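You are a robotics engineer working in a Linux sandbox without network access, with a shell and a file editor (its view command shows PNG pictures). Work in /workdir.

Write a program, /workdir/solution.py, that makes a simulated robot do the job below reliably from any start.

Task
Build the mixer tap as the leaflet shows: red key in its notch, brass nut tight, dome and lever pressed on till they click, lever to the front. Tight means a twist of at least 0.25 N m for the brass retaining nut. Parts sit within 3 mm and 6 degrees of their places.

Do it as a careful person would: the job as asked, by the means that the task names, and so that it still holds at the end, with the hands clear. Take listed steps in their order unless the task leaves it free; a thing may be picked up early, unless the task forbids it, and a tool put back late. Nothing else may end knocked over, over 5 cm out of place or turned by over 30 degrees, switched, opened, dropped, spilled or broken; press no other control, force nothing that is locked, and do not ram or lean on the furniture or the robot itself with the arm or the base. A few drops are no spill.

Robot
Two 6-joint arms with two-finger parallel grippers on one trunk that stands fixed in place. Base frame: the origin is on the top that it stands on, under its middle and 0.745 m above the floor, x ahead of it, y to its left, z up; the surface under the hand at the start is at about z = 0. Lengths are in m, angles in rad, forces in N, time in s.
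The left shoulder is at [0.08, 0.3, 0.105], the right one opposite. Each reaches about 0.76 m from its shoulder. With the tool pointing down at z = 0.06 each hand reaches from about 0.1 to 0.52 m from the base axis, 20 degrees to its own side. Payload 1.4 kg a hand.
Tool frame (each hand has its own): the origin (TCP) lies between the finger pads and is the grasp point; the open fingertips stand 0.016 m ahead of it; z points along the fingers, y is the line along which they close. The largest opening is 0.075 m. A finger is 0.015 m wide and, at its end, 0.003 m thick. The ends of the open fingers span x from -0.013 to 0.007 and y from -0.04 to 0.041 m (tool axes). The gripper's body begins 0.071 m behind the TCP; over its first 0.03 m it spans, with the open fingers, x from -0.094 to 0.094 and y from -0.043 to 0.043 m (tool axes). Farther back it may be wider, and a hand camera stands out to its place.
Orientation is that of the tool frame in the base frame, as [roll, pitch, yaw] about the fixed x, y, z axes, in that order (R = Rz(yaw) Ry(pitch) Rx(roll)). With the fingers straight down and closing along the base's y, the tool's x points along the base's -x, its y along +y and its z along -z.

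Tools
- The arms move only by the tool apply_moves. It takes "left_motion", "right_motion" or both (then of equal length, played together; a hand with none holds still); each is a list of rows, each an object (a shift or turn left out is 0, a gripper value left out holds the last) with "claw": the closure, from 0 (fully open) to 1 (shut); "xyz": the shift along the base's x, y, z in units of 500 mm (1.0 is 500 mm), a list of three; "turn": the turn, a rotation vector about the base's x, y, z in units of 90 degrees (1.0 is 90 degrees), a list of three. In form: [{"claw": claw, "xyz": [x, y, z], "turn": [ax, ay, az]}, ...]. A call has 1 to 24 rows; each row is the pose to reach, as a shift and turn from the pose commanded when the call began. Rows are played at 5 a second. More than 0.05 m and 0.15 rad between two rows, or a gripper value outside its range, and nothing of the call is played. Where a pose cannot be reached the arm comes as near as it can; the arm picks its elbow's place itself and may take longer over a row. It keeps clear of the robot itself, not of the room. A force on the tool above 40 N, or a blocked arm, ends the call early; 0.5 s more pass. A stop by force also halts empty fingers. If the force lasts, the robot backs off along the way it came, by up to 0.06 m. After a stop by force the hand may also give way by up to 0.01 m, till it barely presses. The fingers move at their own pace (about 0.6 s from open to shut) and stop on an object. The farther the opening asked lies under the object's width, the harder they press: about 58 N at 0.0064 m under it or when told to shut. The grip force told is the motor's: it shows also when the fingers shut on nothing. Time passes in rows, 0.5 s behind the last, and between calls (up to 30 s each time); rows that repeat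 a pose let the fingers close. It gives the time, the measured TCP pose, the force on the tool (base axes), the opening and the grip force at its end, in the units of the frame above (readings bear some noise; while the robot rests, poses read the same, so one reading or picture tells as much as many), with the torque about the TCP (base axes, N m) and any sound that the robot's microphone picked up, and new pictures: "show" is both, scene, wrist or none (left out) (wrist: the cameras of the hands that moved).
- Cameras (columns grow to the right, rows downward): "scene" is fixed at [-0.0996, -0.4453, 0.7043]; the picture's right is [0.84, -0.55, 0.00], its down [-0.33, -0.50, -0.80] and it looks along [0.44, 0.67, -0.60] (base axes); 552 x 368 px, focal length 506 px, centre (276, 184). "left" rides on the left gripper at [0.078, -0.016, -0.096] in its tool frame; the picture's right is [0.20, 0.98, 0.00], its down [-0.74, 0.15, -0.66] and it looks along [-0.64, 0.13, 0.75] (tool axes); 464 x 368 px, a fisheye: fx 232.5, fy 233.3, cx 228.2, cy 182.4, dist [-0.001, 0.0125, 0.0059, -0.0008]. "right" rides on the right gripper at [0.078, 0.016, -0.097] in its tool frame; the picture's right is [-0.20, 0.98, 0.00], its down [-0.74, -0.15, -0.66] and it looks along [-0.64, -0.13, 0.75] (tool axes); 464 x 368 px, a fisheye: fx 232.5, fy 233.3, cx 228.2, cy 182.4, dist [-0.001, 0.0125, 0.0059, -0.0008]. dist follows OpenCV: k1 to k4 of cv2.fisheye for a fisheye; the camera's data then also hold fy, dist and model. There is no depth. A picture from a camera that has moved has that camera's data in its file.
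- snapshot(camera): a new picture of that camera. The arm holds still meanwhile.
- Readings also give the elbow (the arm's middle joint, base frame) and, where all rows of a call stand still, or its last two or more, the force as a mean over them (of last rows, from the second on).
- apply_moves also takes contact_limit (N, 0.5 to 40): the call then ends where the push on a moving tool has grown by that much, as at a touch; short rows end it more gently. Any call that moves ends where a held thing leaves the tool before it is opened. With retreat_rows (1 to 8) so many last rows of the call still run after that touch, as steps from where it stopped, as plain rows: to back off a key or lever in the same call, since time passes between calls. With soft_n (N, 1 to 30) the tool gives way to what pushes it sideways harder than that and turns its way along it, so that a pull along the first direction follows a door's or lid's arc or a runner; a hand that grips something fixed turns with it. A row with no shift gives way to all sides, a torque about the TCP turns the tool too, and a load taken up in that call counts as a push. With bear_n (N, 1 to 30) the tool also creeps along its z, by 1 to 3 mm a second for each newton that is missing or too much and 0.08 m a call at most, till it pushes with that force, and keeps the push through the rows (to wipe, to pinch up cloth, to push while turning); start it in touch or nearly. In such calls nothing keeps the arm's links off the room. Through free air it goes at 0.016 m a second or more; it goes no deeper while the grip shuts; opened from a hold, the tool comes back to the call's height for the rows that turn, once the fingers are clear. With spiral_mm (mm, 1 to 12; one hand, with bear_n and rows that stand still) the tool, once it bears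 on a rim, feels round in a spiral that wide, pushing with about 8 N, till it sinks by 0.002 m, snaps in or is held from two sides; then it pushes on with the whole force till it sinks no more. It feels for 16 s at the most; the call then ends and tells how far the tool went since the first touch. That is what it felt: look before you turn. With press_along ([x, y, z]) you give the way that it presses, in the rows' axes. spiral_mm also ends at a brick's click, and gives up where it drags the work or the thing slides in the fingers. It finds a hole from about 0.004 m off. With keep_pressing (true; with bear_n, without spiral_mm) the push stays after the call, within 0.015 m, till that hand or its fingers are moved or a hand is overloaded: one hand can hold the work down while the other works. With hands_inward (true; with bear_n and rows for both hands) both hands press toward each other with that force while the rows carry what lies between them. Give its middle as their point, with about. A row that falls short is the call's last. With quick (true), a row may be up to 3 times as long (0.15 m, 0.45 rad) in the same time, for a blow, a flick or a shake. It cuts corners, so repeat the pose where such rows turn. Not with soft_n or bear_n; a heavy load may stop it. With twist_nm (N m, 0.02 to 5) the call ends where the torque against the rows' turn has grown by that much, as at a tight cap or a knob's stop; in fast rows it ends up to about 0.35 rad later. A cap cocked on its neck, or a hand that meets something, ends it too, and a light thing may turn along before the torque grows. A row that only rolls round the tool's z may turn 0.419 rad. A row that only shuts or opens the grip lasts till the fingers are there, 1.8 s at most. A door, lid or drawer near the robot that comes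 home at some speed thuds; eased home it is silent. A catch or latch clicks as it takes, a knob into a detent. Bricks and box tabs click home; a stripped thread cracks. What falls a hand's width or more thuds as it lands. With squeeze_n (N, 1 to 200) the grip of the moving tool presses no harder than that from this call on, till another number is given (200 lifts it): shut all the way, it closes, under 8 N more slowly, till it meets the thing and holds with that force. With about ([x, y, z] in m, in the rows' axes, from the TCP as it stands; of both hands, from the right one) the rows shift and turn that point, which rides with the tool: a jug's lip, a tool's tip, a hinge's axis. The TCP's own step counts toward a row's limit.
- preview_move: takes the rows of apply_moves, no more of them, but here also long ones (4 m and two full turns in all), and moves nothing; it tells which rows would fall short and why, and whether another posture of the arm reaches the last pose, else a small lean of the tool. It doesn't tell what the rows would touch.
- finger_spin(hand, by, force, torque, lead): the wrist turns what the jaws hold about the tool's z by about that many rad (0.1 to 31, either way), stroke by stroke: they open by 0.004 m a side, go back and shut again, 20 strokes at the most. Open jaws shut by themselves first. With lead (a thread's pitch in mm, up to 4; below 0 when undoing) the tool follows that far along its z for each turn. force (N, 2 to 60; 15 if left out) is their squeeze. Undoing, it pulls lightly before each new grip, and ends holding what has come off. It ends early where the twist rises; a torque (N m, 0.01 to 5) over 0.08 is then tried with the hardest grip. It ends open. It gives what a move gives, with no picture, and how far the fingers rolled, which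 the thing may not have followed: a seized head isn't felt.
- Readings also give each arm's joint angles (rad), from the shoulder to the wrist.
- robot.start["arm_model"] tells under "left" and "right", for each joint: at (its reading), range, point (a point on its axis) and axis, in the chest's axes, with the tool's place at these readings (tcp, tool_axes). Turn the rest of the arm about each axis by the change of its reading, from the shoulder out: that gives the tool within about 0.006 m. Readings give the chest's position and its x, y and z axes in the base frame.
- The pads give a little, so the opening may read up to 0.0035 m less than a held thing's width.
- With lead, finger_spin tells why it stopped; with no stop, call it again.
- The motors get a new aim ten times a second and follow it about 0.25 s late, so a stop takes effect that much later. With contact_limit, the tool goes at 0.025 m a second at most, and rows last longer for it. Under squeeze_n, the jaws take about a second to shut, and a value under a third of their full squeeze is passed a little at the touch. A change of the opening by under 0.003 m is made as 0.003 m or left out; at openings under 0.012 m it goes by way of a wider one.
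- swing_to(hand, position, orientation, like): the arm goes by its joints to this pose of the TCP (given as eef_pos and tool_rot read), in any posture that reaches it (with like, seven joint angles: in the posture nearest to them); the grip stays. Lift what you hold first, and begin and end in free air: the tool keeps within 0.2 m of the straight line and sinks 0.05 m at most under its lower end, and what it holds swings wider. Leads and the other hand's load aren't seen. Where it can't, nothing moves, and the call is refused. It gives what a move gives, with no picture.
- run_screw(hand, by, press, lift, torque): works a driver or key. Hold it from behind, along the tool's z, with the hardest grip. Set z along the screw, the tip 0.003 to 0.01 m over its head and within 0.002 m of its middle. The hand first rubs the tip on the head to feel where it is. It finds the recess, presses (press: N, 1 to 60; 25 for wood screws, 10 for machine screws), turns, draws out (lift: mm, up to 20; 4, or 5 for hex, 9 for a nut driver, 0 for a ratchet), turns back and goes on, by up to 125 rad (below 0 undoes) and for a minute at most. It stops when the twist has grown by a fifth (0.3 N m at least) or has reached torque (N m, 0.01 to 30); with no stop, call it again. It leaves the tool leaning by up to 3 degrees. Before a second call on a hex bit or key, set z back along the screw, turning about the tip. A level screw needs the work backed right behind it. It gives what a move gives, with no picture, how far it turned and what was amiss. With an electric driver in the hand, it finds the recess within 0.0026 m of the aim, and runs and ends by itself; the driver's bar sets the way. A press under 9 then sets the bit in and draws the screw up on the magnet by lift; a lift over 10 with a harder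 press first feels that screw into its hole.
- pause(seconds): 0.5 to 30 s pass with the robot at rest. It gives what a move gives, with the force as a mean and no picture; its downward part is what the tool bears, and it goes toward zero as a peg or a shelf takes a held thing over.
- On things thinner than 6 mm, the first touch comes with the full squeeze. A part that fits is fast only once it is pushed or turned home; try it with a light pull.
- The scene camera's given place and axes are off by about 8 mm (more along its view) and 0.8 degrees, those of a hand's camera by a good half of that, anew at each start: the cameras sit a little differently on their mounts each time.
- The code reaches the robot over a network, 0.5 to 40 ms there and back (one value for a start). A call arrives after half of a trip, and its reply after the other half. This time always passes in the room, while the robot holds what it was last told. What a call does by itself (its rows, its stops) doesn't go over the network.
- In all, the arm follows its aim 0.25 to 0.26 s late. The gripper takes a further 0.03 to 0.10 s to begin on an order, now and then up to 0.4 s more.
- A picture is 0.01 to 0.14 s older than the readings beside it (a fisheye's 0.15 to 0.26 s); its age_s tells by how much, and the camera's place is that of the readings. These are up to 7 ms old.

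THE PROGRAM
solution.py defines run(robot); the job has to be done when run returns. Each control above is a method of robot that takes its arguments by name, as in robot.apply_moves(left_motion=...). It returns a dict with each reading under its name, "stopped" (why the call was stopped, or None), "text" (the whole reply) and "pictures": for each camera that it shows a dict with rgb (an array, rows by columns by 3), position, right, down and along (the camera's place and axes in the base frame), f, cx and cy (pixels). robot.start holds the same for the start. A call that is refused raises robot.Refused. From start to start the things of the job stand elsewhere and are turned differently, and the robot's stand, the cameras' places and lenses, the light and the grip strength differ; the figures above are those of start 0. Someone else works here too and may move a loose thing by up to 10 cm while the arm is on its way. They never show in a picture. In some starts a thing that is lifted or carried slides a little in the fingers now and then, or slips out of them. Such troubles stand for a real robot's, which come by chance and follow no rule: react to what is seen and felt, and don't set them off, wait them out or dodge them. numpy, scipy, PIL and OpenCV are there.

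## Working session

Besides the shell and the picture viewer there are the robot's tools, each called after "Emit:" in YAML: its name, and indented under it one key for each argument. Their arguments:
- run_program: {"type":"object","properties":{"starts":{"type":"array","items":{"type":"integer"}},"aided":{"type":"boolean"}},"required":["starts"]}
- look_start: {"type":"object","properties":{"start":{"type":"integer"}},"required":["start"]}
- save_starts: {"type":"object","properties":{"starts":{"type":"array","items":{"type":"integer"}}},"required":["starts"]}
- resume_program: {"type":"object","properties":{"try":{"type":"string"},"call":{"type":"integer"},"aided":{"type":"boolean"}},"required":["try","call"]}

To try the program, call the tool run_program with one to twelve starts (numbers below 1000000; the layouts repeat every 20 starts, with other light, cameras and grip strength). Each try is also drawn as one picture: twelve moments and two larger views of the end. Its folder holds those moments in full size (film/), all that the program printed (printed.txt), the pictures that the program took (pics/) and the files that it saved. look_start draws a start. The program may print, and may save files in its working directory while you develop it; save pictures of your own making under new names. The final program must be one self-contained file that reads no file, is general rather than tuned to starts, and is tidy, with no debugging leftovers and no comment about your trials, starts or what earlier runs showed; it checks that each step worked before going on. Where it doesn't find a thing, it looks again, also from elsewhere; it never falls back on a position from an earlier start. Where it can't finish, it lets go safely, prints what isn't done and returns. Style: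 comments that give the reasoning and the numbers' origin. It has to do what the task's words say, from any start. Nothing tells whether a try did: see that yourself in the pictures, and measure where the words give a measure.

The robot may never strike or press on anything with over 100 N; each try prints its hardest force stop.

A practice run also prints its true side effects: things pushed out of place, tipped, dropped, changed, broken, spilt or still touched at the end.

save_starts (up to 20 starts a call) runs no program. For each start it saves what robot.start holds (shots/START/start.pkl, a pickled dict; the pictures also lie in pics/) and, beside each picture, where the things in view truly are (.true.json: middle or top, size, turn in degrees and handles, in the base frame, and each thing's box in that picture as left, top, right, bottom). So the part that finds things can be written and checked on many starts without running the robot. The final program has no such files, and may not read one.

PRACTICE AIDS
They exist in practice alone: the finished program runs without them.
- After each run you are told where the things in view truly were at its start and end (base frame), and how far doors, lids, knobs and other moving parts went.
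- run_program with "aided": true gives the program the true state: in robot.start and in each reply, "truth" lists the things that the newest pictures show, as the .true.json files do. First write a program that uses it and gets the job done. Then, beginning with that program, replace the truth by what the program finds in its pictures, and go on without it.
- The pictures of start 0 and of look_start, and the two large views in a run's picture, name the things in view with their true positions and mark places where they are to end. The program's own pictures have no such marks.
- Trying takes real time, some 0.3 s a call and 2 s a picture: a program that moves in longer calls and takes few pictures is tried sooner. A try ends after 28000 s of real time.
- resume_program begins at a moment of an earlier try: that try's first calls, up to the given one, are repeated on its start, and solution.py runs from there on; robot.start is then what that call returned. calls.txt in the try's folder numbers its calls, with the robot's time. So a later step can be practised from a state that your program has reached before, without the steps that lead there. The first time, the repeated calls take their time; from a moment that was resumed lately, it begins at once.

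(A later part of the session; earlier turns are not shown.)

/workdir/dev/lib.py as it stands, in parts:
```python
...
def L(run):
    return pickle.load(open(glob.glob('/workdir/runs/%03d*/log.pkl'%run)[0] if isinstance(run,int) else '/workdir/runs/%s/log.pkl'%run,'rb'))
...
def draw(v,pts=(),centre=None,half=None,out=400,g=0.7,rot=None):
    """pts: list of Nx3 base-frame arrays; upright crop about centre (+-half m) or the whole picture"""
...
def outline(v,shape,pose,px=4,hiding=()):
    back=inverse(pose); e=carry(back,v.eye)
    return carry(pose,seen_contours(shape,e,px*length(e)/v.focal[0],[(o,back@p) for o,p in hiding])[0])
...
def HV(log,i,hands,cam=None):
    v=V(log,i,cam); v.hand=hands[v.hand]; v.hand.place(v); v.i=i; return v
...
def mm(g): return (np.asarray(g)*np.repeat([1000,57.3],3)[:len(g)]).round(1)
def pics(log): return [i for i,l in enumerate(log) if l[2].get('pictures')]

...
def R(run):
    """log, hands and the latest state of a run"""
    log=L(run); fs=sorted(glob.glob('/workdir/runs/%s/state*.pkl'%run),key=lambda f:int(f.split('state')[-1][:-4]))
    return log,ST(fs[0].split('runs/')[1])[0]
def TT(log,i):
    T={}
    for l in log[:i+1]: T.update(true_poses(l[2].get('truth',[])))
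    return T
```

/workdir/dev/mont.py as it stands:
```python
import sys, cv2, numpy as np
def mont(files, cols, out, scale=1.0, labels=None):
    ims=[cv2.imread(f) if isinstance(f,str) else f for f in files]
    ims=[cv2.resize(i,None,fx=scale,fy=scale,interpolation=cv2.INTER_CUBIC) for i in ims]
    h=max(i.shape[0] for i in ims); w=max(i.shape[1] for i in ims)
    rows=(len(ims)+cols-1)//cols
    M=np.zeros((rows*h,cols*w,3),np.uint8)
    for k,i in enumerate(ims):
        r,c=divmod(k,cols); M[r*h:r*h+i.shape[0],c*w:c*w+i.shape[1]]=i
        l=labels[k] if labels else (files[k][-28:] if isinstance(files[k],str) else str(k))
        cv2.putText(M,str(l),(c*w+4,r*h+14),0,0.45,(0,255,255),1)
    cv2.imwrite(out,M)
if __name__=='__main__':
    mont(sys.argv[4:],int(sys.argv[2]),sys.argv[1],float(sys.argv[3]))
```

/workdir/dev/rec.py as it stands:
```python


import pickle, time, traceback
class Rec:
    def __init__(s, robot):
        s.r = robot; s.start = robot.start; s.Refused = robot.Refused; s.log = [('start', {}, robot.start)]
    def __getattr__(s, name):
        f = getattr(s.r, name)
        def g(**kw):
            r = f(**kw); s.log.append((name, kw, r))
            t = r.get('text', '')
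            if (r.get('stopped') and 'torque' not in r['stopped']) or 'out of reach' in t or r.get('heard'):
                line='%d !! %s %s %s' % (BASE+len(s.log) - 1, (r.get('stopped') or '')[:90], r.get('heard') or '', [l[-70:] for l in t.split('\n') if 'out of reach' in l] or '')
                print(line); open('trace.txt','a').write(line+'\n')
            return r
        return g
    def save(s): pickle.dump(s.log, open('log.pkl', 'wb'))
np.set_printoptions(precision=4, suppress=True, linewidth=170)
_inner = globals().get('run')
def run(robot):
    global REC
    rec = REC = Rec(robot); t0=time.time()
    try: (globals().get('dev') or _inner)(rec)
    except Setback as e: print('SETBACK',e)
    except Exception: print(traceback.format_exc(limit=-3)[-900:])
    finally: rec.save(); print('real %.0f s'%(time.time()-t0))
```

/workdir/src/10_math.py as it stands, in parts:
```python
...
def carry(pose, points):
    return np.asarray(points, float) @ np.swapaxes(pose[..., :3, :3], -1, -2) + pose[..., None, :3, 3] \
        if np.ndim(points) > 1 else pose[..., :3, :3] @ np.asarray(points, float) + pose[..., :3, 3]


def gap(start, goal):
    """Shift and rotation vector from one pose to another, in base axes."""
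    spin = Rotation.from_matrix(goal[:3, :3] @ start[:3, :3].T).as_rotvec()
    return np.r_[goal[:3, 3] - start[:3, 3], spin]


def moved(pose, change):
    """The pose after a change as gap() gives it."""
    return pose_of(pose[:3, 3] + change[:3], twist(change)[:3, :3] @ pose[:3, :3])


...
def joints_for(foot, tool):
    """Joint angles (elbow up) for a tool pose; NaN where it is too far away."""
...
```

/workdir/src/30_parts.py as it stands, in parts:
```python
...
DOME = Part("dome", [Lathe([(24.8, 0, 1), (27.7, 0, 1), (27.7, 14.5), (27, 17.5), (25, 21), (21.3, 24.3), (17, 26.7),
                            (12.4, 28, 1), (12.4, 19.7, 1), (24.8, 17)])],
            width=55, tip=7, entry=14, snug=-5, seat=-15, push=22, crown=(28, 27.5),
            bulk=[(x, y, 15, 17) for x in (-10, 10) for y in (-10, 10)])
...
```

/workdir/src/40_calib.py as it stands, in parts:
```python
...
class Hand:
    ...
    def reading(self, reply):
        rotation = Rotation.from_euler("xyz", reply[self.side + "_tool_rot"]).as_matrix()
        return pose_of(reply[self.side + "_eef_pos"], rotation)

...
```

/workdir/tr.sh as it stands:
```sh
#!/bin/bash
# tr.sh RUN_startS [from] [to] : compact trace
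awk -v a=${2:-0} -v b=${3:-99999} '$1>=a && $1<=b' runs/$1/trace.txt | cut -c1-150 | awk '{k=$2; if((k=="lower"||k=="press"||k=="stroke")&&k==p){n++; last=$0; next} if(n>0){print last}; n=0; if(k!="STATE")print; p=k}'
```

```bash
cd /workdir; sed -n 7,11p /tmp/top.txt | cut -c1-90
./tr.sh 026_start1 84 128; awk '$1>=135 && $1<=176' runs/026_start1/trace.txt | cut -c1-140
```

```text
  PID USER      PR  NI    VIRT    RES    SHR S  %CPU  %MEM     TIME+ COMMAND
    1 root      10 -10   73024  19380   9984 S   0.0   0.5   0:29.12 process_a+
    2 root      20   0       0      0      0 S   0.0   0.0   0:00.00 kthreadd
    3 root      20   0       0      0      0 S   0.0   0.0   0:00.00 pool_work+
    4 root       0 -20       0      0      0 I   0.0   0.0   0:00.00 kworker/R+
84 lower [0.8 1 -72.8 0.2 -0.3 -0.4] [0.7 -4.2 -0.2] T([0.336, 0.064, 0.115], 78.0, 1, 0.067)
87 lower [-0.1 0.2 -74.5 -0.4 0.4 -0.2] [-6.6 4.1 2.1] T([0.336, 0.064, 0.115], 78.0, 0, 0.069)
88 press [0 0.4 -74.5 0.2 -0.1 -0.1] [-4.2 2.1 6] 0.00 T([0.336, 0.064, 0.115], 78.0, 0, 0.069)
93 press [-0.2 -0 -74.5 -0.1 0.1 -0] [-5.3 3.7 11.4] 7.50 T([0.336, 0.064, 0.115], 78.0, 0, 0.069)
95 !!   [" can't take that pose from this posture; short by 0.0 m and 0.052 rad)"]
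97 see tap [-0.3 -0.3 -0.1 0.1 0.1 0.1] 0.63
97 on tap spout [0.6 -0.2 -72.4 1 -0.5 -66.9] 0.52 T([0.336, 0.064, 0.114], 78.0, 1, 0.067)
97 plan cartridge right 7.09 [180 16] False
101 see cartridge [0.5 3 -0.4 1.9 -0.5 -0.3] 0.65
104 see cartridge [0.4 -0.3 -0.3 -0 0 -0.8] 0.51
108 see cartridge [-0.4 0.3 -0.3 0.9 0.3 -0.2] 0.45
112 held [0.3 -0.2 -0.5 0 0.4 -0] 0.57 0.58 T([0.395, -0.086, 0.089], -91.0, 1, 0.055)
115 held [-0 -0 0 0 -0.3 -0] 0.56 0.57 T([0.343, -0.358, 0.085], 91.0, 2, 0.051)
117 lower [-0.4 2.4 5.8 0.4 0 -0.2] [-4.5 1.3 -2.3] T([0.34, -0.361, 0.038], 90.0, 3, 0.004)
121 lower [-0.3 -0.3 1.3 -0.2 0.1 0.3] [0.5 0.2 4.6] T([0.342, -0.361, 0.034], 91.0, 2, 0.0)
124 plan cartridge right 1.81 [270 28] True
127 see cartridge [3.2 1.5 0.6 -0.2 -2.2 -0.7] 0.60
138 held [-6.7 -0.1 2.4 -0.1 0.7 0] 0.14 0.41 T([0.349, -0.359, 0.072], 86.0, 3, 0.037)
138 STATE taken
140 held [-1.4 -0.1 2.3 0 -2.4 -0] 0.46 0.51 T([0.261, 0.083, 0.198], 143.0, 2, 0.163)
140 see tap [0 1.3 1.2 0.1 -0.1 0.3] 0.59
142 held [-0.3 0 0.3 0 -0.3 -0] 0.43 0.46 T([0.261, 0.085, 0.185], 143.0, 4, 0.15)
142 see tap [-0.5 0.2 0.2 0 0 0.1] 0.59
144 held [2.7 -0.1 1.2 -0 5.2 0] 0.42 0.51 T([0.259, 0.084, 0.177], 144.0, 5, 0.142)
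144 see tap [0.5 -0.4 0.2 0 -0.1 -0.2] 0.61
150 lower [0.1 -0.8 4.1 -0.3 0.2 -0] [1.6 2 1.7] T([0.26, 0.085, 0.179], 143.0, 1, 0.145)
151 lower [0.2 0.8 0.7 0.1 -0 -0] [1 2.3 1.7] T([0.258, 0.084, 0.176], 144.0, 0, 0.142)
152 lower [-0.8 1.1 -0 -0.2 -0.1 -0.1] [2.3 2.3 4.4] T([0.258, 0.083, 0.175], 144.0, 0, 0.142)
153 lower [0.9 1.6 -0.4 -0.2 -0.1 -0] [2 4.5 7.7] T([0.258, 0.083, 0.175], 144.0, 0, 0.141)
154 dab [0.9 -4.2 2.2 -0.8 -0.1 -0.1] [1.7 1.3 3.3] [0 -0.25] T([0.26, 0.088, 0.178], 144.0, 1, 0.144)
155 dab [0.1 1.9 -5.2 1.3 0.1 -0] [0 1.3 0.2] [0 -0.25] T([0.258, 0.083, 0.17], 144.0, 1, 0.136)
156 lower [-0.5 0.6 -9.3 0.3 0 -0.1] [1.1 2.1 1.4] T([0.257, 0.082, 0.166], 144.0, 0, 0.132)
156 STATE in
157 press [-0.2 -0.3 -10.2 -0.2 -0.1 -0.1] [0.6 2.2 1.8] 0.00 T([0.258, 0.083, 0.165], 144.0, 0, 0.131)
158 press [-1.3 0.9 -12.6 0.2 -0 0.1] [2.3 5 6.4] 2.50 T([0.257, 0.082, 0.162], 144.0, 0, 0.128)
159 press [-0.4 1.1 -12.8 0.2 0.1 0.3] [-0.1 1.9 3.2] 2.50 T([0.257, 0.082, 0.162], 144.0, 0, 0.128)
160 press [0.7 0.9 -13.4 0.1 0.1 0.1] [-0.6 -2.2 2.1] 5.00 T([0.257, 0.082, 0.162], 144.0, 0, 0.128)
161 press [0.3 0.9 -14.7 -0 -0.1 -0] [0.3 -1.7 6.9] 7.50 T([0.257, 0.082, 0.16], 144.0, 0, 0.126)
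162 press [0 0.5 -17.5 0 -0.1 -0] [0.2 0.6 7.9] 7.50 T([0.257, 0.082, 0.157], 144.0, 0, 0.124)
163 press [0.1 0.4 -17.7 -0 -0 -0.1] [0.1 0.5 9.2] 7.50 T([0.257, 0.082, 0.157], 144.0, 0, 0.124)
164 press [-0.2 0.1 -18.5 0.1 -0.1 -0] [0.5 -0.2 13.1] 10.00 T([0.257, 0.082, 0.157], 144.0, 0, 0.123)
165 press [1.7 -0.1 -24.8 0.5 0 0] [-0.7 -1 13.6] 12.50 T([0.258, 0.083, 0.15], 144.0, 1, 0.116)
166 press [-0 -0.6 -28 0.4 -0.1 -0.1] [-0.9 -0.6 12.2] 12.50 T([0.258, 0.083, 0.147], 144.0, 0, 0.113)
167 press [0.2 -0.8 -31.4 -0.1 -0 -0.1] [0.9 0.7 13] 12.50 T([0.258, 0.083, 0.143], 144.0, 0, 0.109)
168 press [0.6 -0.6 -31.8 -0 -0 0.1] [-0.9 -0.8 11.9] 12.50 T([0.258, 0.083, 0.143], 144.0, 0, 0.109)
169 press [0.5 0 -32 -0.3 -0 0] [-1.7 -2.5 15.6] 15.00 T([0.258, 0.083, 0.143], 144.0, 0, 0.109)
170 press [0.8 0.7 -33 0.2 -0 0.1] [-2.8 -4.7 18.8] 17.50 T([0.258, 0.083, 0.143], 144.0, 0, 0.109)
171 press [1.5 1.3 -37.7 0.7 0.2 0.2] [-2.2 -6.6 19.7] 20.00 T([0.258, 0.083, 0.143], 144.0, 0, 0.109)
172 press [-0.5 0.8 -38.5 -0 0 -0] [-2.7 -4.1 20.8] 20.00 T([0.258, 0.083, 0.143], 144.0, 0, 0.109)
173 press [1 0.7 -38.7 0 0 0.2] [-4 -6.5 25] 22.50 T([0.258, 0.083, 0.143], 144.0, 0, 0.109)
174 press [0.2 0.8 -38.8 0.2 -0 0] [-5.4 -10.4 27.5] 25.00 T([0.258, 0.083, 0.143], 144.0, 0, 0.109)
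175 !! stopped in row 1 (right hand): the arm was blocked; the commanded pose is now the measured  
175 setback stopped in row 1 (right hand): the arm was blocked; the commanded pose is now the measured one
```

```bash
cd /workdir; awk '$1>=125 && $1<=138' runs/026_start1/trace.txt | cut -c1-100; echo; ./tr.sh 026_start6 33 300 | awk '$2!="dab"||n++%12==0' | head -60
```

```text
127 see cartridge [3.2 1.5 0.6 -0.2 -2.2 -0.7] 0.60
130 see cartridge [0.6 0.9 -0.2 0.4 -0.1 0.9] 0.42
132 see cartridge [-0.1 0.1 -0.3 -0.1 1.2 -1.8] 0.49
138 held [-6.7 -0.1 2.4 -0.1 0.7 0] 0.14 0.41 T([0.349, -0.359, 0.072], 86.0, 3, 0.037)
138 STATE taken

35 see spout [1 -2.2 -2.2 0.8 1.4 1.1] 0.57
39 see spout [-0.6 0.8 0.4 0.4 0.4 0.5] 0.49
42 see spout [-2.4 1.3 0.4 0.4 2 2.1] 0.43
47 held [-4 0.2 0.6 2 -9.7 7.5] 0.28 0.57 T([0.328, 0.425, 0.068], -171.0, 23, -0.017)
48 !!   ['t 4 at its end (1 is at the shoulder); short by 0.019 m and 0.105 rad)']
49 !!   ['t 4 at its end (1 is at the shoulder); short by 0.021 m and 0.105 rad)']
50 held [0.3 0.1 -0.2 -0.1 0.1 -2.8] 0.53 0.53 T([0.324, 0.2, 0.215], -135.0, 5, 0.16)
50 see tap [-1.6 -2.2 0.8 0.1 -0.1 -0.3] 0.63
54 !!   ['t 4 at its end (1 is at the shoulder); short by 0.004 m and 0.017 rad)']
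56 held [0.3 0 -0.3 0 -0.1 0.1] 0.50 0.51 T([0.322, 0.202, 0.197], -138.0, 0, 0.151)
56 see tap [-0.3 -0.1 0.4 0.2 0.2 -0.1] 0.59
62 held [0 -0 0 -0 0.5 -0.8] 0.51 0.51 T([0.321, 0.201, 0.194], -138.0, 1, 0.147)
62 see tap [0.5 0.8 0.1 0.2 -0.2 0.1] 0.63
67 lower [-0.2 -1.3 3.5 -0.1 0.3 -0.2] [-0.1 -0.3 -3.6] T([0.321, 0.204, 0.193], -139.0, 1, 0.146)
96 lower [0.2 -0.2 -74.3 -0 0 0] [1.7 0 3] T([0.321, 0.203, 0.116], -139.0, 1, 0.069)
97 press [0.8 0 -74.5 0.7 0 -0.2] [-3.7 3.1 -0.3] 0.00 T([0.32, 0.203, 0.114], -139.0, 1, 0.068)
103 press [0.8 0.4 -75.5 0.2 -0.1 -0] [0.3 1.1 13.7] 10.00 T([0.32, 0.203, 0.115], -139.0, 1, 0.069)
105 setback the left arm cannot reach along that way
137 plan spout left 1.66 [60 20] True
140 see spout [-2.3 -1.5 -0.6 1 -0 -0.5] 0.50
142 see spout [0 0.3 0.3 0 0.3 -0.1] 0.43
144 see spout [1.9 -1.7 -0.4 -0.3 -0.6 -0] 0.43
150 held [2.5 0.4 -0.6 1.3 0.5 2.5] 0.59 0.60 T([0.319, 0.203, 0.154], -138.0, 2, 0.105)
152 held [-6.8 0 3.5 -1.5 -6 -4.1] 0.21 0.27 T([0.312, 0.097, 0.175], -52.0, 28, 0.083)
152 see tap [-0.6 -1.6 -0 -0.1 -0.1 -0.1] 0.48
158 held [0.1 0.1 0.5 -0.3 -0.3 -1.2] 0.26 0.23 T([0.301, 0.093, 0.169], -56.0, 22, 0.086)
158 see tap [-0.2 0.6 0.2 -0 -0.1 0] 0.46
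164 held [0.6 -0 -0.3 0.4 -0.9 1.9] 0.26 0.26 T([0.3, 0.095, 0.168], -58.0, 22, 0.084)
164 see tap [0.1 0.4 -0.7 0 0.2 -0] 0.47
170 lower [0.8 0.3 6.4 -0 -0.4 0] [1.4 -0.5 6.7] T([0.303, 0.093, 0.167], -55.0, 21, 0.085)
171 lower [1 -0.6 5.8 0.3 -0.5 0.2] [-0.5 0 5.6] T([0.303, 0.093, 0.167], -55.0, 22, 0.085)
172 dab [0.5 1 6.2 0.1 -0.3 0.3] [4.6 -1.7 10.5] [-0.25 0.25] T([0.304, 0.093, 0.167], -55.0, 21, 0.085)
184 dab [0.1 1 6 -0 0.3 -0.3] [2.1 -1.6 8.9] [1.25 2] T([0.303, 0.094, 0.167], -56.0, 21, 0.086)
196 dab [-0.3 -0.8 6.2 0.2 -0.4 0] [3.7 -0.9 8.5] [-1.5 -2] T([0.303, 0.094, 0.167], -55.0, 22, 0.084)
208 dab [0.4 -0.3 6.1 0.2 -0.5 -0.3] [3.3 -1.1 9] [-1.5 -2.25] T([0.303, 0.095, 0.167], -55.0, 22, 0.084)
211 setback the spout hangs on an edge, 80 mm over its seat
230 held [-3.3 0 1.4 -0.4 -3.7 -2.1] 0.27 0.31 T([0.302, 0.096, 0.184], -55.0, 21, 0.102)
230 see tap [-1 -1.5 0.2 -0 0.1 0.2] 0.48
236 held [0.5 -0.1 -0.1 0.2 -0.8 1.7] 0.29 0.29 T([0.299, 0.097, 0.178], -57.0, 17, 0.102)
236 see tap [-0.5 -1.2 -0.1 -0.1 0 -0.1] 0.51
239 held [0.3 0 -0.2 0.1 -0.3 0.7] 0.30 0.30 T([0.3, 0.093, 0.174], -55.0, 17, 0.099)
239 see tap [0.1 1 0 0.1 -0.1 0.1] 0.53
244 lower [-0.4 0.2 5.2 -0.2 -0 0.2] [1 -0.8 1.6] T([0.301, 0.093, 0.174], -54.0, 16, 0.099)
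245 lower [-0.3 -0 5.4 -0.1 -0.3 0.2] [1.6 -1.2 3.1] T([0.301, 0.093, 0.174], -54.0, 17, 0.099)
254 dab [-0.2 2.6 5.4 0 -0.4 0.1] [1.6 -1.1 3.4] [0.25 2] T([0.303, 0.095, 0.174], -54.0, 17, 0.099)
266 dab [1.5 -0.2 5.2 -0.1 -0.1 0.4] [2.7 -0.7 2.5] [1 2] T([0.302, 0.092, 0.174], -54.0, 16, 0.1)
277 lower [-0.1 -0.4 -5.1 -0 0.2 -0.3] [1.8 -0.2 -1.6] T([0.296, 0.092, 0.163], -55.0, 16, 0.089)
278 lower [-0.1 0.1 -5.5 0.2 -0.6 0.1] [2.4 -0.6 0.7] T([0.296, 0.092, 0.163], -54.0, 17, 0.088)
280 dab [-0.5 0.4 -5.5 0.1 0.3 0.3] [2 -1.9 1.4] [0.75 1.25] T([0.296, 0.091, 0.163], -54.0, 17, 0.088)
285 lower [0.2 -0.5 -8.2 0.3 -0.5 -0.3] [3.4 -1 1.9] T([0.298, 0.092, 0.159], -55.0, 18, 0.082)
286 lower [-0.1 0.7 -8.5 0.1 -0.4 0.1] [-6.6 3.2 -3.8] T([0.298, 0.092, 0.159], -55.0, 18, 0.082)
294 dab [-0.7 -1 -6.9 -0.4 0.6 -0.1] [1.9 -0.7 1.7] [1.25 1.5] T([0.297, 0.092, 0.161], -55.0, 17, 0.084)
```

```bash
cd /workdir; for s in 1 4 10 13 18; do echo "-- $s"; awk '$1<=66 && ($2=="held"||$2=="plan"||($2=="see"&&$3=="spout"))' runs/026_start$s/trace.txt | cut -c1-105; done; cat > /tmp/a.py <<'E'
exec(open('/workdir/dev/lib.py').read())
log=L('026_start1')
for i in range(127,139):
    r=log[i][2]; print(i,r['right_gripper_width'],r['right_eef_pos'],[ (t['centre'],t['yaw'],t['tilt']) for t in r.get('truth',[]) if 'cartr' in t['name']])
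E
python3 /tmp/a.py
```

```text
-- 1
32 plan spout left 3.71 [262.5 20] True
35 see spout [-0.1 -0.5 0.8 -0.4 -0.8 -0.7] 0.55
40 see spout [0.1 0.1 -0.4 0.1 -0.1 0.1] 0.49
44 see spout [-0.7 0.7 0.1 0.6 0.2 0.5] 0.51
49 held [-0.1 0.3 -1 0.6 0.1 1.1] 0.58 0.58 T([0.392, 0.395, 0.076], 50.0, 17, 0.0)
51 held [0.5 0 0.1 0.4 0.5 0.9] 0.58 0.57 T([0.333, 0.067, 0.217], 78.0, 4, 0.166)
55 held [0.1 0.1 -0.2 0.1 -0.1 0.2] 0.57 0.56 T([0.336, 0.064, 0.201], 78.0, 1, 0.154)
57 held [-0.3 -0.1 0.3 -0 0 -0.1] 0.56 0.56 T([0.337, 0.064, 0.195], 78.0, 0, 0.148)
-- 4
32 plan spout right 4.73 [262.5 36] True
35 see spout [0.2 4.5 2.1 0.8 0.7 0.5] 0.58
39 see spout [0.1 1 -2.4 -0 0.8 -0.3] 0.49
41 see spout [0.3 -3.7 2.4 0.2 -0.6 0.3] 0.61
45 held [0.1 -0.2 -0.6 -0.5 0.3 -0.8] 0.66 0.66 T([0.419, 0.137, 0.072], -175.0, 18, -0.005)
47 held [0.3 -0.1 -0.2 0.1 0.2 -0] 0.66 0.66 T([0.302, -0.146, 0.214], 127.0, 3, 0.164)
50 held [0.9 0 -0.3 1.1 2.1 1.5] 0.72 0.73 T([0.314, -0.145, 0.197], 126.0, 2, 0.149)
52 held [0.1 0.1 -0 0.1 0.2 0] 0.72 0.72 T([0.312, -0.144, 0.196], 128.0, 1, 0.149)
-- 10
32 plan spout left 5.26 [240 28] True
35 see spout [0.7 -3.2 -0.4 -2.1 -0.2 0.5] 0.52
37 see spout [-0 0.5 0.7 -0.1 -0.4 0.5] 0.42
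39 see spout [0.4 0.7 -1.2 1.2 0.5 -0.3] 0.45
44 held [1.9 0.1 -5 -0.4 6.1 -0.9] 0.29 0.34 T([0.371, 0.232, 0.064], 53.0, 27, -0.027)
46 held [-0.2 -0.1 0.6 0.7 0.2 1.2] 0.32 0.32 T([0.401, -0.077, 0.184], 76.0, 13, 0.116)
49 held [0.1 -0.1 -0 -1.1 -0.4 -1.6] 0.37 0.37 T([0.406, -0.083, 0.189], 77.0, 9, 0.128)
55 held [-0.4 0 0.1 -0.3 -0.1 -0.4] 0.36 0.38 T([0.408, -0.084, 0.179], 76.0, 9, 0.118)
-- 13
33 plan spout left 2.24 [120 16] True
36 see spout [0.6 -1.1 -0.7 0.4 -0.1 -0.1] 0.63
41 see spout [-1.7 -0.4 0.9 -0.1 0.4 0.4] 0.51
44 see spout [2 1.2 -0.2 0.2 -0.6 -0.3] 0.49
48 held [2.1 0.4 -1.4 -0.4 0.5 -2.3] 0.53 0.54 T([0.297, 0.447, 0.075], -83.0, 14, 0.004)
50 held [0.4 0.1 -0.3 -0.1 0.1 -0.1] 0.57 0.57 T([0.37, 0.18, 0.22], -171.0, 2, 0.17)
53 held [0 0.1 0 -0.1 0 -0.1] 0.63 0.63 T([0.365, 0.175, 0.2], -171.0, 0, 0.154)
56 held [-0.1 0 0.1 -0 -0 -0] 0.63 0.62 T([0.365, 0.175, 0.195], -171.0, 1, 0.149)
-- 18
32 plan spout left 4.14 [60 20] True
35 see spout [-0.1 -2.5 -1.5 0.2 1.1 -2.1] 0.67
38 see spout [-0.4 0.1 0.3 0.2 0.2 -0.2] 0.59
40 see spout [-0.7 0.1 0.2 0.4 0.3 -0.6] 0.55
44 held [0.7 0.4 -0.3 0 0.5 -0.9] 0.53 0.53 T([0.279, 0.442, 0.073], -62.0, 15, 0.001)
46 held [0.5 0.1 -0.5 0.2 -0.3 0.5] 0.51 0.51 T([0.258, 0.115, 0.219], -58.0, 4, 0.166)
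52 held [0.2 0.1 -0.2 0 -0 -0.1] 0.54 0.54 T([0.251, 0.108, 0.198], -57.0, 1, 0.15)
57 held [-0.2 0.2 0 0.1 -0 0] 0.53 0.53 T([0.252, 0.107, 0.189], -57.0, 1, 0.142)
127 0.0281 [0.3338, -0.3649, 0.12] [([0.342, -0.36, 0.034], 90.0, 0)]
128 0.0281 [0.3336, -0.3645, 0.0884] [([0.342, -0.36, 0.034], 90.0, 0)]
129 0.0281 [0.3343, -0.3631, 0.0878] [([0.342, -0.36, 0.034], 90.0, 0)]
130 0.0281 [0.3343, -0.363, 0.0877] [([0.342, -0.36, 0.034], 90.0, 0)]
131 0.0281 [0.3348, -0.3624, 0.0668] [([0.342, -0.36, 0.034], 90.0, 0)]
132 0.0281 [0.3348, -0.3619, 0.0668] [([0.342, -0.36, 0.034], 90.0, 0)]
133 0.0281 [0.336, -0.3615, 0.0643] [([0.342, -0.36, 0.034], 90.0, 0)]
134 0.0281 [0.3379, -0.3617, 0.0662] [([0.342, -0.36, 0.034], 90.0, 0)]
135 0.0281 [0.3379, -0.362, 0.0663] [([0.342, -0.36, 0.034], 90.0, 0)]
136 0.008 [0.3412, -0.3625, 0.0713] [([0.359, -0.362, 0.035], 86.0, 1)]
137 0.008 [0.3327, -0.3615, 0.1088] [([0.349, -0.359, 0.072], 86.0, 3)]
138 0.008 [0.3328, -0.3614, 0.1088] [([0.349, -0.359, 0.072], 86.0, 3)]
```

```bash
cd /workdir; ./tr.sh 026_start18 99 190 | cut -c1-110; ./tr.sh 026_start4 307 352| cut -c1-110; cat > /tmp/a.py <<'E'
exec(open('/workdir/dev/lib.py').read())
log,hands=R('026_start18')
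for i in range(108,116):
    r=log[i][2]; print(i,len(log[i][1].get('left_motion',[])),r['left_gripper_width'],r['left_grip_force'],r['left_eef_pos'],[ (t['centre'],t['yaw'],t['tilt']) for t in r.get('truth',[]) if 'cartr' in t['name']])
ims=[]
for i in [i for i in pics(log) if i in range(108,114) or i in range(144,150)]:
    v=HV(log,i,hands); ims.append(draw(v,[],carry(TT(log,i)['cartridge'],(0,0,.03)),.07,330))
log,hands=R('026_start4')
print(log[84][2]['right_eef_pos'],log[84][2]['right_tool_rot'],hands['right'].foot,joints_for(hands['right'].foot,hands['right'].reading(log[84][2])))
for i in [i for i in pics(log) if i in range(308,316)]:
    v=HV(log,i,hands); T=TT(log,i)['dome']; ims.append(draw(v,[outline(v,DOME.shape,T,6)],carry(T,(0,0,.015)),.07,330))
cv2.imwrite('viz/a.png',np.hstack(ims[:5]))
E
python3 /tmp/a.py
```

```text
99 see tap [0.1 0.1 0.5 0.3 0.2 -0.3] 0.63
99 on tap spout [0.5 0.6 -73.1 0.9 -1.1 -70.6] 0.58 T([0.251, 0.107, 0.113], -56.0, 1, 0.065)
99 plan cartridge left 5.95 [0 36] True
102 see cartridge [0.2 -4.4 2.5 -2.3 -0.7 0.4] 0.64
106 see cartridge [0.3 -1.4 -1.4 -0.2 -0 -0.2] 0.41
108 see cartridge [0.5 3.4 0.6 0.6 -0.1 -0] 0.49
113 held [-0.8 -0.1 4.9 0.1 -1.2 -0] 0.37 0.48 T([0.449, -0.047, 0.078], -89.0, 2, 0.043)
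114 !! stopped in row 6 (left hand): the held thing left the tool; the commanded pose is now the  thud 
114 setback stopped in row 6 (left hand): the held thing left the tool; the commanded pose is now the measured
143 plan cartridge left 8.29 [0 16] False
146 see cartridge [-0.6 1.6 1.5 -0.7 0.4 0.5] 0.19
146 setback the cartridge is not where it was
178 plan cartridge right 8.91 [90 20] False
181 see cartridge [1.9 4 -0 1.5 0.4 0.9] 0.20
181 setback the cartridge is not where it was
307 see tap [0.7 0.1 -0.4 -0 0.1 -0.3] 0.61
307 on tap nut [-0.2 0.9 -9.6 -0.8 0.1 -0] 0.54 T([0.246, -0.194, 0.141], -107.0, 0, 0.134)
307 plan dome right 0.64 [52.5 20] True
310 see dome [-1.7 1.9 -0.7 0 0 0] 0.06
310 setback the dome is not where it was
342 plan dome right 0.80 [30 20] True
345 see dome [-0.3 1.1 1.9 0 0 0] 0.54
347 see dome [0.2 -0.2 -0.5 0 0 0] 0.42
349 see dome [0.7 1.1 -0.1 0 0 0] 0.50
108 2 0.0279 0.1 [0.46, -0.0407, 0.0743] [([0.453, -0.05, 0.043], -90.0, 0)]
109 1 0.0279 0.1 [0.459, -0.0397, 0.0787] [([0.453, -0.05, 0.043], -90.0, 0)]
110 1 0.0279 0.1 [0.46, -0.0393, 0.0738] [([0.453, -0.05, 0.043], -90.0, 0)]
111 2 0.0101 58.8 [0.4619, -0.0415, 0.0807] [([0.455, -0.059, 0.045], -90.0, 0)]
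112 2 0.0101 59.3 [0.4559, -0.0307, 0.114] [([0.449, -0.047, 0.078], -89.0, 2)]
113 2 0.0101 59.0 [0.4556, -0.0311, 0.1144] [([0.449, -0.047, 0.078], -89.0, 2)]
114 19 0.0 45.7 [0.4148, 0.0185, 0.2243] [([0.415, 0.025, 0.043], -48.0, 52)]
115 19 0.0 45.3 [0.3123, 0.5022, 0.2369] [([0.415, 0.025, 0.043], -48.0, 52)]
[0.2385, -0.1924, 0.1117] [3.11, 0.724, -2.622] [ 0.06   -0.3    -0.0001] [ 0.5159 -0.7933  0.9114 -0.842   0.034   0.0028]
```

View /workdir/viz/a.png

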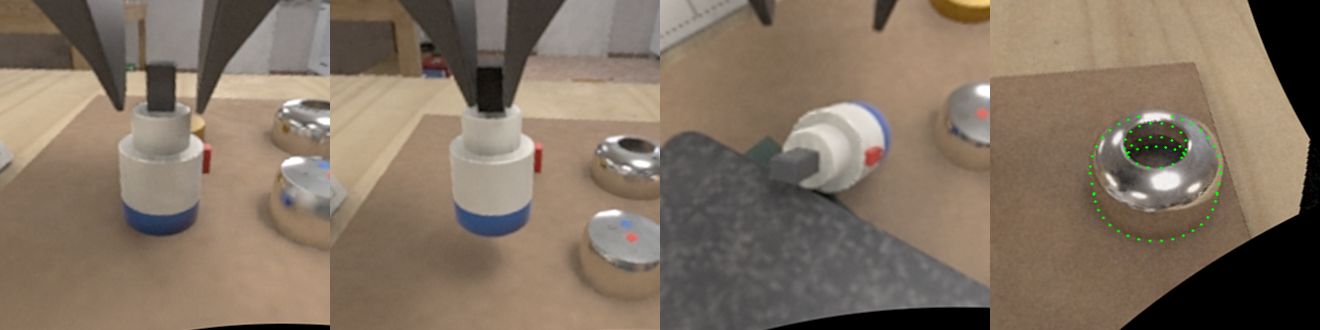

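```bash
cd /workdir
cat > /tmp/a.py <<'E'
exec(open('/workdir/dev/lib.py').read())
def leads(run,side,lo,hi):
    log,hands=R(run); h=hands[side]; cmd=h.reading(log[0][2]); o=[]
    for i,(n,kw,r) in enumerate(log[:hi+1]):
        rows=kw.get(side+'_motion')
        if not rows: continue
        w=rows[-1]; cmd=moved(cmd,np.r_[np.array(w.get('xyz',[0]*3))*.5,np.array(w.get('turn',[0]*3))*np.pi/2])
        if i>=lo: print(run,i,mm(gap(h.reading(r),cmd)),r[side+'_contact_force'],(r['stopped'] or '')[:40])
        if r['stopped'] or 'out of reach' in r['text']: cmd=h.reading(r)
    return log
log=leads('026_start1','right',172,175)
leads('026_start1','right',226,228)
for s,c in ((4,377),(4,438),(10,426),(10,471),(13,345),(13,398)): leads('026_start%d'%s,'right' if s<13 else 'left',c,c)
E
python3 /tmp/a.py
```

```text
026_start1 172 [-20.9 -41.7 -75.1 -16.6   8.9   0.3] [-2.7, -4.1, 20.8] 
026_start1 173 [-24.  -49.7 -87.5 -19.6  10.4   0.1] [-4.0, -6.5, 25.0] 
026_start1 174 [-27.1 -55.2 -98.9 -21.7  11.6   0.2] [-5.4, -10.4, 27.5] 
026_start1 175 [ -32.5  -63.2 -121.7  -25.7   14.     0.4] [-0.1, 1.1, 1.9] stopped in row 1 (right hand): the arm w
026_start1 226 [-17.4 -47.1 -83.2 -18.9   8.4  -0.6] [-4.2, -3.6, 33.2] 
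026_start1 227 [-17.  -46.7 -83.2 -18.9   8.5  -0.7] [-5.2, -7.5, 29.2] 
026_start1 228 [ -21.3  -55.  -105.   -22.9   10.7   -0.6] [-0.1, 0.5, 1.2] stopped in row 1 (right hand): the arm w
026_start4 377 [-11.6  -6.2 -20.   -3.2   5.3  -0.5] [-2.0, 1.0, 13.7] 
026_start4 438 [-26.1 -18.3 -32.4  -6.8   9.9  -1. ] [-0.3, -0.1, 21.1] 
026_start10 426 [-17.2 -17.5 -40.3  -7.6   7.6  -1.2] [-1.3, -0.5, 15.1] 
026_start10 471 [-21.7 -25.  -45.6  -9.9   9.2  -1.6] [-1.4, -0.9, 17.7] 
026_start13 345 [-27.1  17.  -51.9   8.   11.3  -1.2] [-3.9, 1.8, 18.4] 
026_start13 398 [-21.4  16.9 -54.6   8.5  11.3  -0.9] [-2.8, 2.3, 20.3] 
```

```bash
cd /workdir && ls -la . src dev && wc -l src/*.py && cat build.sh
```

```text
.:
total 148
drwxr-xr-x 11 agent agent  4096 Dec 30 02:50 .
drwxr-xr-x 22 root  root   4096 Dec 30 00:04 ..
drwx------  3 agent agent  4096 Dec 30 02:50 .config
drwxr-xr-x  2 agent agent  4096 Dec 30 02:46 __pycache__
-rwxr-xr-x  1 agent agent   438 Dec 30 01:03 build.sh
drwxr-xr-x  3 agent agent  4096 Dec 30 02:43 dev
drwxr-xr-x  2 agent agent  4096 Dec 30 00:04 pics
drwxr-xr-x 50 agent agent  4096 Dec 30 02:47 runs
drwxr-xr-x 22 agent agent  4096 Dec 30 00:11 shots
-rw-r--r--  1 agent agent 86974 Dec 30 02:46 solution.py
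drwxr-xr-x  2 agent agent  4096 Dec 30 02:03 src
drwxr-xr-x  3 agent agent  4096 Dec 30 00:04 start0
-rwxr-xr-x  1 agent agent   277 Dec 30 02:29 tr.sh
drwxr-xr-x  2 agent agent  4096 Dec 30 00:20 viz

dev:
total 13672
drwxr-xr-x  3 agent agent    4096 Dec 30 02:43 .
drwxr-xr-x 11 agent agent    4096 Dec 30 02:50 ..
-rw-r--r--  1 agent agent     777 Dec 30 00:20 all.py
-rw-r--r--  1 agent agent    2780 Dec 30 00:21 ba.py
-rw-r--r--  1 agent agent    3309 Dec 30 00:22 ba2.py
-rw-r--r--  1 agent agent    1845 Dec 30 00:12 base.py
-rw-r--r--  1 agent agent    2949 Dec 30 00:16 bot.py
drwxr-xr-x  2 agent agent    4096 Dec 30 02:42 cache
-rw-r--r--  1 agent agent 7178264 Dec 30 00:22 cal4_left.pkl
-rw-r--r--  1 agent agent 6665545 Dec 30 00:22 cal4_right.pkl
-rw-r--r--  1 agent agent   12215 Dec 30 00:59 calib_with_marks.py.txt
-rw-r--r--  1 agent agent    1288 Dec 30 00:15 cam.py
-rw-r--r--  1 agent agent    3355 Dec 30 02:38 d0.py
-rw-r--r--  1 agent agent    3627 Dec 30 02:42 dims.py
-rw-r--r--  1 agent agent    1103 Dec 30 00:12 e1.py
-rw-r--r--  1 agent agent    1775 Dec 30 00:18 e2.py
-rw-r--r--  1 agent agent    1883 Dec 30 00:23 e3.py
-rw-r--r--  1 agent agent    1047 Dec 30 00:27 e4.py
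-rw-r--r--  1 agent agent    2893 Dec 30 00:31 finger.py
-rw-r--r--  1 agent agent       1 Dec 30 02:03 full.py
-rw-r--r--  1 agent agent     889 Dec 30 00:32 hands0.pkl
-rw-r--r--  1 agent agent    1316 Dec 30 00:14 kin.py
-rw-r--r--  1 agent agent    2913 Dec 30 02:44 lev.py
-rw-r--r--  1 agent agent    5546 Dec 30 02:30 lib.py
-rw-r--r--  1 agent agent     788 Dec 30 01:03 m1.py
-rw-r--r--  1 agent agent     738 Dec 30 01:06 m2.py
-rw-r--r--  1 agent agent     851 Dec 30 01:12 m3.py
-rw-r--r--  1 agent agent     519 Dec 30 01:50 m4.py
-rwxr-xr-x  1 agent agent      98 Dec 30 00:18 mk.sh
-rw-r--r--  1 agent agent     760 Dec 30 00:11 mont.py
-rw-r--r--  1 agent agent    4172 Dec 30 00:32 poses4.pkl
-rw-r--r--  1 agent agent    1189 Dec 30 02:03 rec.py
-rw-r--r--  1 agent agent     146 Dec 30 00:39 s1.py
-rw-r--r--  1 agent agent    1454 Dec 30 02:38 x.py
-rw-r--r--  1 agent agent    1429 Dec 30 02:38 x1.py

src:
total 112
drwxr-xr-x  2 agent agent  4096 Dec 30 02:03 .
drwxr-xr-x 11 agent agent  4096 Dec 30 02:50 ..
-rw-r--r--  1 agent agent  6136 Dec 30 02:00 10_math.py
-rw-r--r--  1 agent agent 16828 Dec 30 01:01 20_view.py
-rw-r--r--  1 agent agent  4817 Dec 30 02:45 30_parts.py
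-rw-r--r--  1 agent agent  9901 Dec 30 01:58 40_calib.py
-rw-r--r--  1 agent agent 10430 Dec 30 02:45 50_rig.py
-rw-r--r--  1 agent agent  2217 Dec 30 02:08 60_survey.py
-rw-r--r--  1 agent agent  8973 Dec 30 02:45 70_plan.py
-rw-r--r--  1 agent agent  5542 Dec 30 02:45 80_steps.py
-rw-r--r--  1 agent agent 17585 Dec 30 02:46 90_job.py
  169 src/10_math.py
  322 src/20_view.py
   73 src/30_parts.py
  185 src/40_calib.py
  206 src/50_rig.py
   53 src/60_survey.py
  189 src/70_plan.py
  112 src/80_steps.py
  373 src/90_job.py
 1682 total
#!/bin/bash
# build.sh            -> final program
# build.sh rec        -> final program + recorder
# build.sh NAME       -> sources + recorder + dev/d0.py + dev/NAME.py (defines dev(robot))
cd /workdir
if [ -z "$1" ]; then cat src/*.py > solution.py
elif [ "$1" = rec ]; then cat src/*.py dev/rec.py > solution.py
else cat src/*.py dev/rec.py dev/d0.py dev/$1.py > solution.py; fi
python3 -m py_compile solution.py && wc -l solution.py
```

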